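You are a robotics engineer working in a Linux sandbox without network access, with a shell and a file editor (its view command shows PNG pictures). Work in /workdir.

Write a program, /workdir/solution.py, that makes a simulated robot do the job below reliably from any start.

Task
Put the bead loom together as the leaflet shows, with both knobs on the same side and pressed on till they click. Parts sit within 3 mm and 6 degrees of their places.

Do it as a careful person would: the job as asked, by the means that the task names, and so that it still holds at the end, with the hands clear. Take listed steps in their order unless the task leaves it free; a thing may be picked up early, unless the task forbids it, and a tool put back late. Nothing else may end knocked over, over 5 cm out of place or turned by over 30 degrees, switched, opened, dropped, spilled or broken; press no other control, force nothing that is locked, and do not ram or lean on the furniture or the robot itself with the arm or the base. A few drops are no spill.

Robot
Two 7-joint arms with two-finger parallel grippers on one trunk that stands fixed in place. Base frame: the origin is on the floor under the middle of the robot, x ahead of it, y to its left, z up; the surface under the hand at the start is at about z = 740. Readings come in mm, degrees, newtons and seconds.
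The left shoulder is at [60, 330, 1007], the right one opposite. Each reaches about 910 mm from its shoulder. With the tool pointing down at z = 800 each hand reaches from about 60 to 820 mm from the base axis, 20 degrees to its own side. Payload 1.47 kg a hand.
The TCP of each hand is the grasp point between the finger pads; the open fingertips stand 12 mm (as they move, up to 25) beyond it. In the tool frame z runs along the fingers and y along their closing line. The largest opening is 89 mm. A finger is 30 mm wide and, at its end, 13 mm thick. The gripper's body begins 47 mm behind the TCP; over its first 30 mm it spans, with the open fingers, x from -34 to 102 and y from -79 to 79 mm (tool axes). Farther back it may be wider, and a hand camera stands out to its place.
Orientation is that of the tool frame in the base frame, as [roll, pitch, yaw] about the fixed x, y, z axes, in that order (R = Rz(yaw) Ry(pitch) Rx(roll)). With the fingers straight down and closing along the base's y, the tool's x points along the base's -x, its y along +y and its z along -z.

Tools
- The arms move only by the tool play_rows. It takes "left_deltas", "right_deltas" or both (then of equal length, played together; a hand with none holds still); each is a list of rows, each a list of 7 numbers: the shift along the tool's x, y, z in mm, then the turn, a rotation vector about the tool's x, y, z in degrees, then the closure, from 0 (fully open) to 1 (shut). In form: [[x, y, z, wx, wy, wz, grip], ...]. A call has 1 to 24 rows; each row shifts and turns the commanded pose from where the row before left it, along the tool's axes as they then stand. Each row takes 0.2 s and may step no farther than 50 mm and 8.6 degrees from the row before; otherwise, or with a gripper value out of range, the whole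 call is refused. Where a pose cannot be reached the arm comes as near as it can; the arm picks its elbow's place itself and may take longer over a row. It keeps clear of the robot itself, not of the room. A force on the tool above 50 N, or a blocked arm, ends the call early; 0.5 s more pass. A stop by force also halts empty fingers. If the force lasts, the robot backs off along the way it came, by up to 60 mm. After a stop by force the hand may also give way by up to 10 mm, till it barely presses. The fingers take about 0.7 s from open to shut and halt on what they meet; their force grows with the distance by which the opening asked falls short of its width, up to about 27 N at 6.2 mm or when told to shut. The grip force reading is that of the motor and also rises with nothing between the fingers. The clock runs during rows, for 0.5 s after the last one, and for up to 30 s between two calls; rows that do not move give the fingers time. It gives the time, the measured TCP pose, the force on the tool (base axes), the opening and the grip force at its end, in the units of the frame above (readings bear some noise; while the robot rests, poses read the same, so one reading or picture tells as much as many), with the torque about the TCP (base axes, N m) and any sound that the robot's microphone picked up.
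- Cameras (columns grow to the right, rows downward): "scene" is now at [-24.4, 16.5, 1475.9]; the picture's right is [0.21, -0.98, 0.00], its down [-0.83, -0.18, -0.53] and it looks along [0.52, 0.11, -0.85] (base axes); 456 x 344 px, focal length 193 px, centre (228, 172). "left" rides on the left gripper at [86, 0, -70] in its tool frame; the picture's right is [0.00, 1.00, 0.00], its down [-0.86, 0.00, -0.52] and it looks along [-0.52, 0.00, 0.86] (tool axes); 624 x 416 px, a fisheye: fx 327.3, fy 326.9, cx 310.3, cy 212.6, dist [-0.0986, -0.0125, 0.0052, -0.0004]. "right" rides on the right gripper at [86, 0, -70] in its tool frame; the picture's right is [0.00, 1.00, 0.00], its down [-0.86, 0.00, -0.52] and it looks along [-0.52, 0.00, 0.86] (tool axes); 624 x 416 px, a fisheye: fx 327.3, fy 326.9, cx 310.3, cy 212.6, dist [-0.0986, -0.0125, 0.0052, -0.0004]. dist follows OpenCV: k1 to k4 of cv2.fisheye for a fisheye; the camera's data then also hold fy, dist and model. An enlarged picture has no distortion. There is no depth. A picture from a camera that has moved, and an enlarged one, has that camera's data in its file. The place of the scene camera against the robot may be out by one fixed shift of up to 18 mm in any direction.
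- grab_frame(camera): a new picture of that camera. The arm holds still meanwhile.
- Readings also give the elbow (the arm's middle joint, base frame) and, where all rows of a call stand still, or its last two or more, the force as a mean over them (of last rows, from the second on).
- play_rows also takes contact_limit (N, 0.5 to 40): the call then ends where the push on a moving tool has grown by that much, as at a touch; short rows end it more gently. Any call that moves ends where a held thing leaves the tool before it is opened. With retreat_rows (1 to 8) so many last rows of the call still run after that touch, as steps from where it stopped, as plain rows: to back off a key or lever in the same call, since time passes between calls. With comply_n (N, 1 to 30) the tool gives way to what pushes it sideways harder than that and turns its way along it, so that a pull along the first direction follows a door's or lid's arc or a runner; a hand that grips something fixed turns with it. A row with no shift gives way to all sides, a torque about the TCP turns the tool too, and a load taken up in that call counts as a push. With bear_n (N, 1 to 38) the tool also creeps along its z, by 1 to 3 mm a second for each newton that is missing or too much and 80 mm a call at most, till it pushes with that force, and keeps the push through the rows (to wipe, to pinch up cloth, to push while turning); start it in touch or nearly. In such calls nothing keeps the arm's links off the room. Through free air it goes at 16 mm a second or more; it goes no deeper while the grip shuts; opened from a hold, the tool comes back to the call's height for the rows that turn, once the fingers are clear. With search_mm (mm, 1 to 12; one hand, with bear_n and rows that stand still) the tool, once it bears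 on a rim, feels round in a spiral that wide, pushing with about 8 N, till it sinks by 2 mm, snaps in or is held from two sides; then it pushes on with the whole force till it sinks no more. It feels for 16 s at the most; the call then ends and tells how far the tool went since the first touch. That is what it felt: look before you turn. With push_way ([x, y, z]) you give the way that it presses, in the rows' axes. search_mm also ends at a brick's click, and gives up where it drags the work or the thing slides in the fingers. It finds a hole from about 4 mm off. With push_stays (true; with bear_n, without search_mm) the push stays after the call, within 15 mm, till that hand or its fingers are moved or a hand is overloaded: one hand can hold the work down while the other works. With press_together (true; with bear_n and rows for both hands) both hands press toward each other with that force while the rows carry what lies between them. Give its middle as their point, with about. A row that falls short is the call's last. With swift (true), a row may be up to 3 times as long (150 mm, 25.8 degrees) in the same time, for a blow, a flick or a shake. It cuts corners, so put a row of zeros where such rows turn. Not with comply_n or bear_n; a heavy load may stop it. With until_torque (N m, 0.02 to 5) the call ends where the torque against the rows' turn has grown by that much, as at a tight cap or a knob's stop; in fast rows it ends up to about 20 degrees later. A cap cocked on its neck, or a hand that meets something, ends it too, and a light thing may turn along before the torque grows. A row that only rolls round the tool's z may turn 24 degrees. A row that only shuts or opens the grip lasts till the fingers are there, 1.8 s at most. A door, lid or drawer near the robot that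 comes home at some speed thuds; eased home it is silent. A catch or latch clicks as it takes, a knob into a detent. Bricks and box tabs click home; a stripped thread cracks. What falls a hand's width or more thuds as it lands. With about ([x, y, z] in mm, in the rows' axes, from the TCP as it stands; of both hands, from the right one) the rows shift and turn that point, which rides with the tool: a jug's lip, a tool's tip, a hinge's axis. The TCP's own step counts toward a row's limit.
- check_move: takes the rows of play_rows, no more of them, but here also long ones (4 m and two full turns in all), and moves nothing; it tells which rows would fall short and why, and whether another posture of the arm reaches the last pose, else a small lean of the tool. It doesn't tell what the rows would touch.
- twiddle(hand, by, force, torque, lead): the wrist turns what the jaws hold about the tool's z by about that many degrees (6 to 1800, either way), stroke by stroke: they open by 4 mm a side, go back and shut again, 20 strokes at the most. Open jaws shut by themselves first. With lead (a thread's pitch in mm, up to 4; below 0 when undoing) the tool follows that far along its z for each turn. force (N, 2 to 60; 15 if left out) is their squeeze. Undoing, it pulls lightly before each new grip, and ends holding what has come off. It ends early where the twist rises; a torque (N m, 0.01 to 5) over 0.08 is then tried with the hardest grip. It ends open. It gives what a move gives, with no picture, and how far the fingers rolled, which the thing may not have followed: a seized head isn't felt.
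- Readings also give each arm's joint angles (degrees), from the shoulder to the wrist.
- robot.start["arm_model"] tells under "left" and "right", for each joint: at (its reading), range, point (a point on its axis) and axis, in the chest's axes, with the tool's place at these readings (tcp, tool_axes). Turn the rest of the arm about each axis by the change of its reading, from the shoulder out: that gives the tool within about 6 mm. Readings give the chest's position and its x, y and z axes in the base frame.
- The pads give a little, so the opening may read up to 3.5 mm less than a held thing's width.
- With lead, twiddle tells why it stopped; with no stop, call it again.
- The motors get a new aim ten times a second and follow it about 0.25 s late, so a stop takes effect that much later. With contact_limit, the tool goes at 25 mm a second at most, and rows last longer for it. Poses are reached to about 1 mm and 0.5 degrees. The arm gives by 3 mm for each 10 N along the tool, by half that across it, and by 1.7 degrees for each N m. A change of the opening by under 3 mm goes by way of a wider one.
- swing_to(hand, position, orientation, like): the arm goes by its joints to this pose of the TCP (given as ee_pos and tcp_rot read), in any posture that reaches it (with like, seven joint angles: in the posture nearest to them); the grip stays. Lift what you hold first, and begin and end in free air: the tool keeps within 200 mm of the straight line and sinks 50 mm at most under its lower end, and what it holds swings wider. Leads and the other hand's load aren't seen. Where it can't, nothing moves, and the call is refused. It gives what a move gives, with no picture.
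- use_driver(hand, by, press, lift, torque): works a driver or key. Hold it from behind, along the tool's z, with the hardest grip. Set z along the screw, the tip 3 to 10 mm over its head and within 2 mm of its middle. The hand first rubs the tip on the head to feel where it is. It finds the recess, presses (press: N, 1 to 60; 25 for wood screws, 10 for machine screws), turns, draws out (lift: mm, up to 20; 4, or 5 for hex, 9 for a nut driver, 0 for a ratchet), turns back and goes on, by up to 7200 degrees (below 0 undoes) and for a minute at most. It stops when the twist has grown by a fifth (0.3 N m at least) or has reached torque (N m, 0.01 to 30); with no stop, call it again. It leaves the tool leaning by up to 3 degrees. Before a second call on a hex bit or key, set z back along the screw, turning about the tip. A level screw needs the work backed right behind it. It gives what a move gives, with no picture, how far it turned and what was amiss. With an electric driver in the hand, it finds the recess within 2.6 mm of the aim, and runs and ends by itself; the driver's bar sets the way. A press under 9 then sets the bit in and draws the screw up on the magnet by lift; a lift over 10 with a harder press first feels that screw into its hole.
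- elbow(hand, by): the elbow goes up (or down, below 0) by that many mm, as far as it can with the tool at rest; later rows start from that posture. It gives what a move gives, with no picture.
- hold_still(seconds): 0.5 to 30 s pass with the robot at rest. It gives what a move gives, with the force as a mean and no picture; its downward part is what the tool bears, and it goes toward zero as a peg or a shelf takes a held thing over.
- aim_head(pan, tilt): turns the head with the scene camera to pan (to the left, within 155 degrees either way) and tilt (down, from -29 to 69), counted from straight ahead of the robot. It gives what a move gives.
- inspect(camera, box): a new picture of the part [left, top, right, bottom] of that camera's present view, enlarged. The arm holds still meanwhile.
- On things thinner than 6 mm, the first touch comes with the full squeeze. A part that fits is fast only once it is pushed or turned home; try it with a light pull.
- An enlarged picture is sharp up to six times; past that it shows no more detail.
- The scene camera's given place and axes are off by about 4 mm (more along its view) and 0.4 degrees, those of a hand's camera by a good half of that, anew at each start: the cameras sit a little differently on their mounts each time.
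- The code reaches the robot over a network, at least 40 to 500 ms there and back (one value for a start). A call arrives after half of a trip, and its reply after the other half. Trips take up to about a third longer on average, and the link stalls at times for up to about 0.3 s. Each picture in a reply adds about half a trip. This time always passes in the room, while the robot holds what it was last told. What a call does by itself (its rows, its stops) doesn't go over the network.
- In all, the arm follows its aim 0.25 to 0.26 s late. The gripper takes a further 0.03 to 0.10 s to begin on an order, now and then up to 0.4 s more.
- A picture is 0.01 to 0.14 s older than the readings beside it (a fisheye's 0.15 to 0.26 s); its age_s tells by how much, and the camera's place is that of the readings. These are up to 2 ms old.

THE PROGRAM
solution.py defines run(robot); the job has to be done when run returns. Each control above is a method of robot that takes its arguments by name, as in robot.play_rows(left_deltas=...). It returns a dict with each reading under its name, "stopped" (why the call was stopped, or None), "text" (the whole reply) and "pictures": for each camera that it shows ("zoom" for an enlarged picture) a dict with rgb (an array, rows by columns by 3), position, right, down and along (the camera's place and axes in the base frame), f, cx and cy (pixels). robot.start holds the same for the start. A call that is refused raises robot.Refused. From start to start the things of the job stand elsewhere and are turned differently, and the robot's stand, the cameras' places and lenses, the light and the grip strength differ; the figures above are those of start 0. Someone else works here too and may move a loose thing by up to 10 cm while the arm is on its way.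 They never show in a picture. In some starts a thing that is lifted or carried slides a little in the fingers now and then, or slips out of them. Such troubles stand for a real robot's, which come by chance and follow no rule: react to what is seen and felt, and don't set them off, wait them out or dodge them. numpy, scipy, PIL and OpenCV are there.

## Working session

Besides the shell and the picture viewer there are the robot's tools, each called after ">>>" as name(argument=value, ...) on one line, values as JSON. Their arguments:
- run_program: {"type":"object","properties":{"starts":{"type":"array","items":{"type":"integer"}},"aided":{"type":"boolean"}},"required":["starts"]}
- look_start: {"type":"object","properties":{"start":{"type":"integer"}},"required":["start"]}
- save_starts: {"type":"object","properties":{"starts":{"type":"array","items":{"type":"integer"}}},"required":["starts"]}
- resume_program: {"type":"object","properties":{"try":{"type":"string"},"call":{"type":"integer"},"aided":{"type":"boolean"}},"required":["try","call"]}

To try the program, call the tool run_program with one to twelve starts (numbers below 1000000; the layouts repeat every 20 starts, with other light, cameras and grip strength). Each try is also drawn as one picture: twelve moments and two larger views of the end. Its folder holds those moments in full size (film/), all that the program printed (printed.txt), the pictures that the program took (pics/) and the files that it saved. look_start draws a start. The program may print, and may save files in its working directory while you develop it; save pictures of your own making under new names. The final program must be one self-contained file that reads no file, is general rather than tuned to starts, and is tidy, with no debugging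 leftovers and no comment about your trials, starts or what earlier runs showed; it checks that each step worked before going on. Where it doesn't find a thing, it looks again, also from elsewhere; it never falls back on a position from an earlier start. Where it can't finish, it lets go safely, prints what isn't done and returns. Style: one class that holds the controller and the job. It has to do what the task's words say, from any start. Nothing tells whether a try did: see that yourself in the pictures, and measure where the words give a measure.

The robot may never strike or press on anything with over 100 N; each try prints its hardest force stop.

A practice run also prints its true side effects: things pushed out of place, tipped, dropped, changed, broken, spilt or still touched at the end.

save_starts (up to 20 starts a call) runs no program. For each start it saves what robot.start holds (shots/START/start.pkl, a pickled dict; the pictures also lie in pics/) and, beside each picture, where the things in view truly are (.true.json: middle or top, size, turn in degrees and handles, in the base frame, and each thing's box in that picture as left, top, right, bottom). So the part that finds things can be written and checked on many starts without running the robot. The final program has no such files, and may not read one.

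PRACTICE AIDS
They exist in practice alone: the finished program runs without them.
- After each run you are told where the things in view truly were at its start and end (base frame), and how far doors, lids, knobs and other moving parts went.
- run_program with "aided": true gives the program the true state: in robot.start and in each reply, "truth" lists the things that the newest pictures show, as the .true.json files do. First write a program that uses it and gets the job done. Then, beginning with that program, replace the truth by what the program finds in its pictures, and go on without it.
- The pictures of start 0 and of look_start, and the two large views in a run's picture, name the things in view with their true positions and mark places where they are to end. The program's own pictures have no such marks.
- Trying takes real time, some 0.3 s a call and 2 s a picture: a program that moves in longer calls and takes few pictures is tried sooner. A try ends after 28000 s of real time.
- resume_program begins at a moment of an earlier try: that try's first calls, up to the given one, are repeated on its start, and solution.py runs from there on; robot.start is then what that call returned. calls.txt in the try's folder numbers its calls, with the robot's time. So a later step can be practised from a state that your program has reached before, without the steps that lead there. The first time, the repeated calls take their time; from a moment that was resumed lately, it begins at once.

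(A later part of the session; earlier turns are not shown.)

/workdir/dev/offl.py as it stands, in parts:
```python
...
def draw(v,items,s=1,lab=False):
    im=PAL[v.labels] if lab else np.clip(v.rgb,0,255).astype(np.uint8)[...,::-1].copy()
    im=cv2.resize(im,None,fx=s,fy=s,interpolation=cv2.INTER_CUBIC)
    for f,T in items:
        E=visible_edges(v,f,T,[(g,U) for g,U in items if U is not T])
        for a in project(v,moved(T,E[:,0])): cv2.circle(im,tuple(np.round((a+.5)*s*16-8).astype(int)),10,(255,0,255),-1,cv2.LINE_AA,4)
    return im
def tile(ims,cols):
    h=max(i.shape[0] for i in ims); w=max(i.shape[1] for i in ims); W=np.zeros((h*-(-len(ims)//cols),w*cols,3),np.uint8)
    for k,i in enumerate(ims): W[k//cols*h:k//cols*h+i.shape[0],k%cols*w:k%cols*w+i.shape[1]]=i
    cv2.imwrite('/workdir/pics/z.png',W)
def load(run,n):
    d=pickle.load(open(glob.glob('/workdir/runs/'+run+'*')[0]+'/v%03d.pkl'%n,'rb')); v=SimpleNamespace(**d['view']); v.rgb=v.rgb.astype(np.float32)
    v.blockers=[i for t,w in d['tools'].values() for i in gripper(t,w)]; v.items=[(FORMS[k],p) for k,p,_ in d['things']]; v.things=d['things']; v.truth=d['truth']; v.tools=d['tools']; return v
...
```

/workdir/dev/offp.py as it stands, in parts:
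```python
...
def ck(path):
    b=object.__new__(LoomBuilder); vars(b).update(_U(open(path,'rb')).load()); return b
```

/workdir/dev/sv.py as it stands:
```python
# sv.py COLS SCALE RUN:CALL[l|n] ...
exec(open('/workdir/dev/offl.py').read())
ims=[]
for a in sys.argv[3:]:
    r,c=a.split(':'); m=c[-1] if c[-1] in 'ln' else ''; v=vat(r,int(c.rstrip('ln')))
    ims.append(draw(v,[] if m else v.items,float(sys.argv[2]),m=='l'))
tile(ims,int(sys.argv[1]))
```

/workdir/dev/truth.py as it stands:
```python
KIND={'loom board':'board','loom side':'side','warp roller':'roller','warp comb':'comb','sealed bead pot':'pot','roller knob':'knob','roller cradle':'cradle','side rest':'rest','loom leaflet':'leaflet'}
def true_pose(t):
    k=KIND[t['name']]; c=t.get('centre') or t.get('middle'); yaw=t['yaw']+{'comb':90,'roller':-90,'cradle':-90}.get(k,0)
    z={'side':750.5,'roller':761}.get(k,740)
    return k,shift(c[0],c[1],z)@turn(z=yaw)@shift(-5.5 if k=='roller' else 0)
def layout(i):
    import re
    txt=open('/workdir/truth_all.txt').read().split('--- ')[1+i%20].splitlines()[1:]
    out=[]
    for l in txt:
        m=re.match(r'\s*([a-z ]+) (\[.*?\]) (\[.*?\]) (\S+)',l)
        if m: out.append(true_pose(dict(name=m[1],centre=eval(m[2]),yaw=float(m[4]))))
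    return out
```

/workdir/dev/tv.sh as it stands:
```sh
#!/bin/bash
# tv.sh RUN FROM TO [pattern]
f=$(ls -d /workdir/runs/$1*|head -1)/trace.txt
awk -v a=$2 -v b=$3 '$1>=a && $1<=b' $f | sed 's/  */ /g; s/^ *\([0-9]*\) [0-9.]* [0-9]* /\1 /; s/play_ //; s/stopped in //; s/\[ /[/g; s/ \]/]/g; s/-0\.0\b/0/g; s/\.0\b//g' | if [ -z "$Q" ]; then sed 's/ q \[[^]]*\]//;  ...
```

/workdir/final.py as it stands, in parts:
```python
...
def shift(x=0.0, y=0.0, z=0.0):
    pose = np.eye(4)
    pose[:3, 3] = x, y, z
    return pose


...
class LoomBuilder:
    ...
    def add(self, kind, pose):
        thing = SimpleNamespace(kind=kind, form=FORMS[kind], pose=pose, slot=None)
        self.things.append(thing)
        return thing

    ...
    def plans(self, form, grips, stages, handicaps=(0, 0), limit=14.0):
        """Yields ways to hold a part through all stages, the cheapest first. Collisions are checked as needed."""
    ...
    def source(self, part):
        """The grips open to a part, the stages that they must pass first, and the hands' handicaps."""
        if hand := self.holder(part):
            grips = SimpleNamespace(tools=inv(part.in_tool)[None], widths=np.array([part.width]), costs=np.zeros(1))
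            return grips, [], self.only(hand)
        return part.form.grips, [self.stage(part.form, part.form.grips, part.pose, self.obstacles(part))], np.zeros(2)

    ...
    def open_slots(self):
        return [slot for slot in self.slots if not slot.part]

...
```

>>> run_program(starts=[40,41,42,43,44,45], aided=true)

```text
start 40: the program ran to its end; ended at 3266 s after 1411 calls; force stops 0; side effects: none; picture: runs/025_start40/film.png
truly, at the start (base frame, mm): loom board middle [376.0, 11.0, 747.0], turned -113.0 degrees; loom side middle [565.0, 76.0, 778.0], turned -93.0 degrees; warp roller middle [479.0, -200.0, 761.0], turned -93.0 degrees; warp comb middle [537.0, 276.0, 755.0], turned 25.0 degrees; loom side middle [625.0, 73.0, 778.0], turned -93.0 degrees; warp roller middle [476.0, -260.0, 761.0], turned -93.0 degrees; warp comb middle [552.0, 387.0, 755.0], turned -135.0 degrees; sealed bead pot middle [377.0, 364.0, 757.0], turned 39.0 degrees; roller knob middle [514.0, -44.0, 749.0], turned 174.0 degrees; roller knob middle [611.0, -210.0, 749.0], turned 148.0 degrees; roller cradle middle [483.0, -229.0, 751.0], turned -93.0 degrees; side rest middle [595.0, 74.0, 752.0], turned -93.0 degrees; loom leaflet middle [788.0, 132.0, 873.0], turned -90.0 degrees
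truly, at the end (base frame, mm): loom board middle [388.0, -31.0, 747.0], turned -123.0 degrees; loom side middle [356.0, -10.0, 781.0], turned 57.0 degrees; warp roller middle [327.0, -134.0, 791.0], turned 56.0 degrees; warp comb middle [528.0, 236.0, 746.0], turned -147.0 degrees; loom side middle [419.0, -52.0, 781.0], turned -123.0 degrees; warp roller middle [458.0, 65.0, 791.0], turned -124.0 degrees; warp comb middle [339.0, -107.0, 813.0], turned -124.0 degrees; sealed bead pot middle [387.0, -31.0, 761.0], turned 53.0 degrees; roller knob middle [368.0, -161.0, 791.0], turned 56.0 degrees; roller knob middle [499.0, 37.0, 791.0], turned 56.0 degrees; roller cradle middle [483.0, -232.0, 751.0], turned -93.0 degrees
dropped pot 97
staged drop
the board is not where it was
dropped side 244
staged drop
there is no way to carry the side
dropped roller 348
staged drop
dropped knob 423
staged drop
the knob does not go in
the knob does not go in
the right hand was stopped on its way: stopped in row 22 (right hand): the held thing left the tool; the commanded pose is now the measured one
dropped comb 977
staged drop
there is no way to bring the comb to its place
there is no way to bring the comb to its place
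there is no way to bring the comb to its place
there is no way to bring the comb to its place
there is no way to bring the comb to its place
there is no way to bring the comb to its place
there is no way to bring the comb to its place
there is no way to bring the comb to its place
there is no way to bring the comb to its place
there is no way to bring the comb to its place
there is no way to bring the comb to its place
there is no way to bring the comb to its place
there is no way to bring the comb to its place
there is no way to bring the comb to its place
there is no way to bring the comb to its place
there is no way to bring the comb to its place
there is no way to bring the comb to its place
there is no way to bring the comb to its place
Not done: still to be put in are comb
clock 3265.9 cpu 1003 calls 1411

start 41: the program ran to its end; ended at 3628 s after 1178 calls; force stops 0; side effects: none; picture: runs/025_start41/film.png
truly, at the start (base frame, mm): loom board middle [467.0, -75.0, 747.0], turned -87.0 degrees; loom side middle [571.0, -59.0, 778.0], turned -90.0 degrees; warp roller middle [531.0, -284.0, 761.0], turned -95.0 degrees; warp comb middle [639.0, 215.0, 755.0], turned 121.0 degrees; loom side middle [631.0, -59.0, 778.0], turned -90.0 degrees; warp roller middle [526.0, -344.0, 761.0], turned -95.0 degrees; warp comb middle [462.0, 153.0, 755.0], turned -69.0 degrees; sealed bead pot middle [423.0, 282.0, 757.0], turned 8.0 degrees; roller knob middle [364.0, 9.0, 749.0], turned -145.0 degrees; roller knob middle [506.0, -467.0, 749.0], turned -36.0 degrees; roller cradle middle [534.0, -313.0, 751.0], turned -95.0 degrees; side rest middle [601.0, -59.0, 752.0], turned -90.0 degrees; loom leaflet middle [802.0, -110.0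, 873.0], turned -101.0 degrees
truly, at the end (base frame, mm): loom board middle [500.0, -58.0, 747.0], turned -89.0 degrees; loom side middle [462.0, -58.0, 781.0], turned -89.0 degrees; warp roller middle [507.0, -59.0, 789.0], turned -92.0 degrees; warp comb middle [639.0, 215.0, 755.0], turned 121.0 degrees; loom side middle [538.0, -57.0, 781.0], turned -89.0 degrees; warp roller middle [493.0, 61.0, 791.0], turned -89.0 degrees; warp comb middle [462.0, 153.0, 755.0], turned -69.0 degrees; sealed bead pot middle [499.0, -58.0, 761.0], turned 92.0 degrees; roller knob middle [364.0, 9.0, 749.0], turned -145.0 degrees; roller knob middle [506.0, -467.0, 749.0], turned -36.0 degrees; side rest middle [604.0, -58.0, 752.0], turned -89.0 degrees; roller cradle middle [534.0, -315.0, 751.0], turned -95.0 degrees; loom leaflet middle [802.0, -110.0, 873.0], turned -101.0 degrees
dropped pot 98
staged drop
dropped side 142
staged drop
the board is not where it was
a pot is not in its place
dropped roller 372
staged drop
there is no way to bring the roller to its place
a pot is not in its place
no loose pot is to be seen
no loose pot is to be seen
no loose pot is to be seen
no loose pot is to be seen
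no loose pot is to be seen
no loose pot is to be seen
  File "solution.py", line 1801, in _play
    return _pl(self,hand,poses,**o)
  File "solution.py", line 713, in play
    stopped = self.note(self.robot.play_rows(**{hand + "_deltas": self.rows(hand, batch)}, **options))
                        ~~~~~~~~~~~~~~~~~~~~^^^^^^^^^^^^^^^^^^^^^^^^^^^^^^^^^^^^^^^^^^^^^^^^^^^^^^^^^
  File "solution.py", line 1713, in g
    if _tm.process_time()>_LIM[0] or _calls[0]-(CK[0] if CK else 0)>_CAP[0]: raise KeyboardInterrupt('cap')
                                                                             ^^^^^^^^^^^^^^^^^^^^^^^^^^^^^^
KeyboardInterrupt: cap

clock 3627.5 cpu 1510 calls 1179

start 42: the program ran to its end; ended at 2357 s after 649 calls; force stops 0; side effects: none; picture: runs/025_start42/film.png
truly, at the start (base frame, mm): loom board middle [367.0, 3.0, 747.0], turned -100.0 degrees; loom side middle [524.0, 18.0, 778.0], turned -84.0 degrees; warp roller middle [532.0, -237.0, 761.0], turned -88.0 degrees; warp comb middle [462.0, 240.0, 755.0], turned 0.0 degrees; loom side middle [583.0, 24.0, 778.0], turned -84.0 degrees; warp roller middle [535.0, -297.0, 761.0], turned -88.0 degrees; warp comb middle [521.0, 259.0, 755.0], turned -3.0 degrees; sealed bead pot middle [502.0, 381.0, 757.0], turned 7.0 degrees; roller knob middle [427.0, -188.0, 749.0], turned 52.0 degrees; roller knob middle [319.0, -215.0, 749.0], turned 125.0 degrees; roller cradle middle [539.0, -266.0, 751.0], turned -88.0 degrees; side rest middle [553.0, 21.0, 752.0], turned -84.0 degrees; loom leaflet middle [733.0, 92.0, 873.0], turned -91.0 degrees
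truly, at the end (base frame, mm): loom board middle [366.0, 2.0, 747.0], turned -100.0 degrees; loom side middle [273.0, 18.0, 746.0], turned -102.0 degrees; warp roller middle [532.0, -237.0, 761.0], turned -88.0 degrees; warp comb middle [472.0, 240.0, 746.0], turned -172.0 degrees; loom side middle [404.0, -4.0, 781.0], turned -100.0 degrees; warp roller middle [535.0, -297.0, 761.0], turned -88.0 degrees; warp comb middle [521.0, 259.0, 755.0], turned -3.0 degrees; sealed bead pot middle [366.0, 1.0, 761.0], turned 148.0 degrees; roller knob middle [427.0, -188.0, 749.0], turned 52.0 degrees; roller knob middle [319.0, -215.0, 749.0], turned 125.0 degrees; roller cradle middle [539.0, -266.0, 751.0], turned -88.0 degrees
dropped pot 96
staged drop
dropped side 218
staged drop
there is no way to bring the side to its place
there is no way to bring the side to its place
there is no way to bring the side to its place
there is no way to bring the side to its place
there is no way to bring the side to its place
there is no way to bring the side to its place
there is no way to bring the side to its place
there is no way to bring the side to its place
there is no way to bring the side to its place
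there is no way to bring the side to its place
there is no way to bring the side to its place
there is no way to bring the side to its place
there is no way to bring the side to its place
there is no way to bring the side to its place
there is no way to bring the side to its place
there is no way to bring the side to its place
there is no way to bring the side to its place
Not done: still to be put in are side, roller, roller, knob, knob, comb, comb
clock 2356.8 cpu 1172 calls 649

start 43: the program ran to its end; ended at 1688 s after 515 calls; force stops 0; side effects: none; picture: runs/025_start43/film.png
truly, at the start (base frame, mm): loom board middle [430.0, 103.0, 747.0], turned -82.0 degrees; loom side middle [544.0, 4.0, 778.0], turned -91.0 degrees; warp roller middle [533.0, -175.0, 761.0], turned -92.0 degrees; warp comb middle [552.0, 242.0, 755.0], turned -148.0 degrees; loom side middle [604.0, 3.0, 778.0], turned -91.0 degrees; warp roller middle [531.0, -235.0, 761.0], turned -92.0 degrees; warp comb middle [747.0, 250.0, 755.0], turned 77.0 degrees; sealed bead pot middle [609.0, 428.0, 757.0], turned 149.0 degrees; roller knob middle [398.0, -285.0, 749.0], turned -102.0 degrees; roller knob middle [537.0, -289.0, 749.0], turned 86.0 degrees; roller cradle middle [537.0, -204.0, 751.0], turned -92.0 degrees; side rest middle [574.0, 3.0, 752.0], turned -91.0 degrees
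truly, at the end (base frame, mm): loom board middle [430.0, 103.0, 747.0], turned -82.0 degrees; loom side middle [544.0, 4.0, 778.0], turned -91.0 degrees; warp roller middle [533.0, -175.0, 761.0], turned -92.0 degrees; warp comb middle [554.0, 232.0, 755.0], turned -147.0 degrees; loom side middle [604.0, 3.0, 778.0], turned -91.0 degrees; warp roller middle [531.0, -235.0, 761.0], turned -92.0 degrees; warp comb middle [747.0, 250.0, 755.0], turned 77.0 degrees; sealed bead pot middle [503.0, 332.0, 764.0], turned -26.0 degrees; roller knob middle [398.0, -285.0, 749.0], turned -102.0 degrees; roller knob middle [537.0, -289.0, 749.0], turned 86.0 degrees; roller cradle middle [537.0, -204.0, 751.0], turned -92.0 degrees
dropped pot 79
staged drop
there is no way to bring the pot to its place
there is no way to bring the pot to its place
there is no way to bring the pot to its place
there is no way to bring the pot to its place
there is no way to bring the pot to its place
there is no way to bring the pot to its place
there is no way to bring the pot to its place
there is no way to bring the pot to its place
there is no way to bring the pot to its place
there is no way to bring the pot to its place
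there is no way to bring the pot to its place
there is no way to bring the pot to its place
there is no way to bring the pot to its place
there is no way to bring the pot to its place
there is no way to bring the pot to its place
there is no way to bring the pot to its place
there is no way to bring the pot to its place
there is no way to bring the pot to its place
Not done: still to be put in are pot, side, side, roller, roller, knob, knob, comb, comb
clock 1688.0 cpu 680 calls 515

start 44: the program ran to its end; ended at 2767 s after 1147 calls; force stops 0; side effects: none; picture: runs/025_start44/film.png
truly, at the start (base frame, mm): loom board middle [301.0, -201.0, 747.0], turned -82.0 degrees; loom side middle [443.0, -51.0, 778.0], turned -87.0 degrees; warp roller middle [528.0, -314.0, 761.0], turned -118.0 degrees; warp comb middle [300.0, 261.0, 755.0], turned 74.0 degrees; loom side middle [503.0, -49.0, 778.0], turned -87.0 degrees; warp roller middle [500.0, -367.0, 761.0], turned -118.0 degrees; warp comb middle [251.0, 135.0, 755.0], turned -18.0 degrees; sealed bead pot middle [327.0, 34.0, 757.0], turned 92.0 degrees; roller knob middle [365.0, -502.0, 749.0], turned 76.0 degrees; roller knob middle [249.0, -474.0, 749.0], turned 79.0 degrees; side rest middle [473.0, -50.0, 752.0], turned -87.0 degrees; loom leaflet middle [737.0, -43.0, 873.0], turned -81.0 degrees; roller cradle middle [519.0, -342.0, 751.0], turned -118.0 degrees
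truly, at the end (base frame, mm): loom board middle [311.0, -190.0, 747.0], turned -74.0 degrees; loom side middle [347.0, -179.0, 781.0], turned 106.0 degrees; warp roller middle [348.0, -302.0, 791.0], turned 106.0 degrees; warp comb middle [286.0, -102.0, 813.0], turned -74.0 degrees; loom side middle [274.0, -200.0, 781.0], turned -74.0 degrees; warp roller middle [282.0, -73.0, 791.0], turned 106.0 degrees; warp comb middle [335.0, -276.0, 813.0], turned -74.0 degrees; sealed bead pot middle [311.0, -190.0, 761.0], turned -112.0 degrees; roller knob middle [396.0, -289.0, 791.0], turned -74.0 degrees; roller knob middle [330.0, -59.0, 791.0], turned 106.0 degrees; roller cradle middle [519.0, -342.0, 751.0], turned -118.0 degrees
dropped pot 80
staged drop
the pot turned in the fingers
the pot does not go in
a pot is not in its place
the pot is not where it was
dropped side 452
staged drop
the side does not go in
the side does not go in
dropped roller 777
staged drop
dropped knob 809
staged drop
the side lies otherwise than it seemed
dropped comb 1022
staged drop
All parts are in
clock 2767.3 cpu 394 calls 1147

start 45: the program ran to its end; ended at 1667 s after 685 calls; force stops 0; side effects: none; picture: runs/025_start45/film.png
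truly, at the start (base frame, mm): loom board middle [480.0, -50.0, 747.0], turned -90.0 degrees; loom side middle [632.0, 38.0, 778.0], turned -99.0 degrees; warp roller middle [577.0, -289.0, 761.0], turned -63.0 degrees; warp comb middle [569.0, 195.0, 755.0], turned -11.0 degrees; loom side middle [691.0, 28.0, 778.0], turned -99.0 degrees; warp roller middle [605.0, -342.0, 761.0], turned -63.0 degrees; warp comb middle [396.0, 46.0, 755.0], turned -171.0 degrees; sealed bead pot middle [484.0, 232.0, 757.0], turned 151.0 degrees; roller knob middle [454.0, -242.0, 749.0], turned -93.0 degrees; roller knob middle [384.0, -353.0, 749.0], turned 160.0 degrees; roller cradle middle [596.0, -312.0, 751.0], turned -63.0 degrees; side rest middle [661.0, 33.0, 752.0], turned -99.0 degrees
truly, at the end (base frame, mm): loom board middle [479.0, -49.0, 747.0], turned -90.0 degrees; loom side middle [517.0, -49.0, 781.0], turned 90.0 degrees; warp roller middle [474.0, 70.0, 791.0], turned -90.0 degrees; warp comb middle [479.0, -139.0, 813.0], turned -90.0 degrees; loom side middle [441.0, -49.0, 781.0], turned 90.0 degrees; warp roller middle [474.0, -168.0, 791.0], turned -90.0 degrees; warp comb middle [479.0, 41.0, 813.0], turned 90.0 degrees; sealed bead pot middle [480.0, -49.0, 761.0], turned -116.0 degrees; roller knob middle [425.0, 70.0, 791.0], turned -98.0 degrees; roller knob middle [424.0, -168.0, 791.0], turned 90.0 degrees; roller cradle middle [595.0, -312.0, 751.0], turned -63.0 degrees
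dropped pot 80
staged drop
dropped side 148
staged drop
dropped roller 286
staged drop
dropped knob 354
staged drop
dropped comb 511
staged drop
All parts are in
clock 1666.8 cpu 457 calls 685
```

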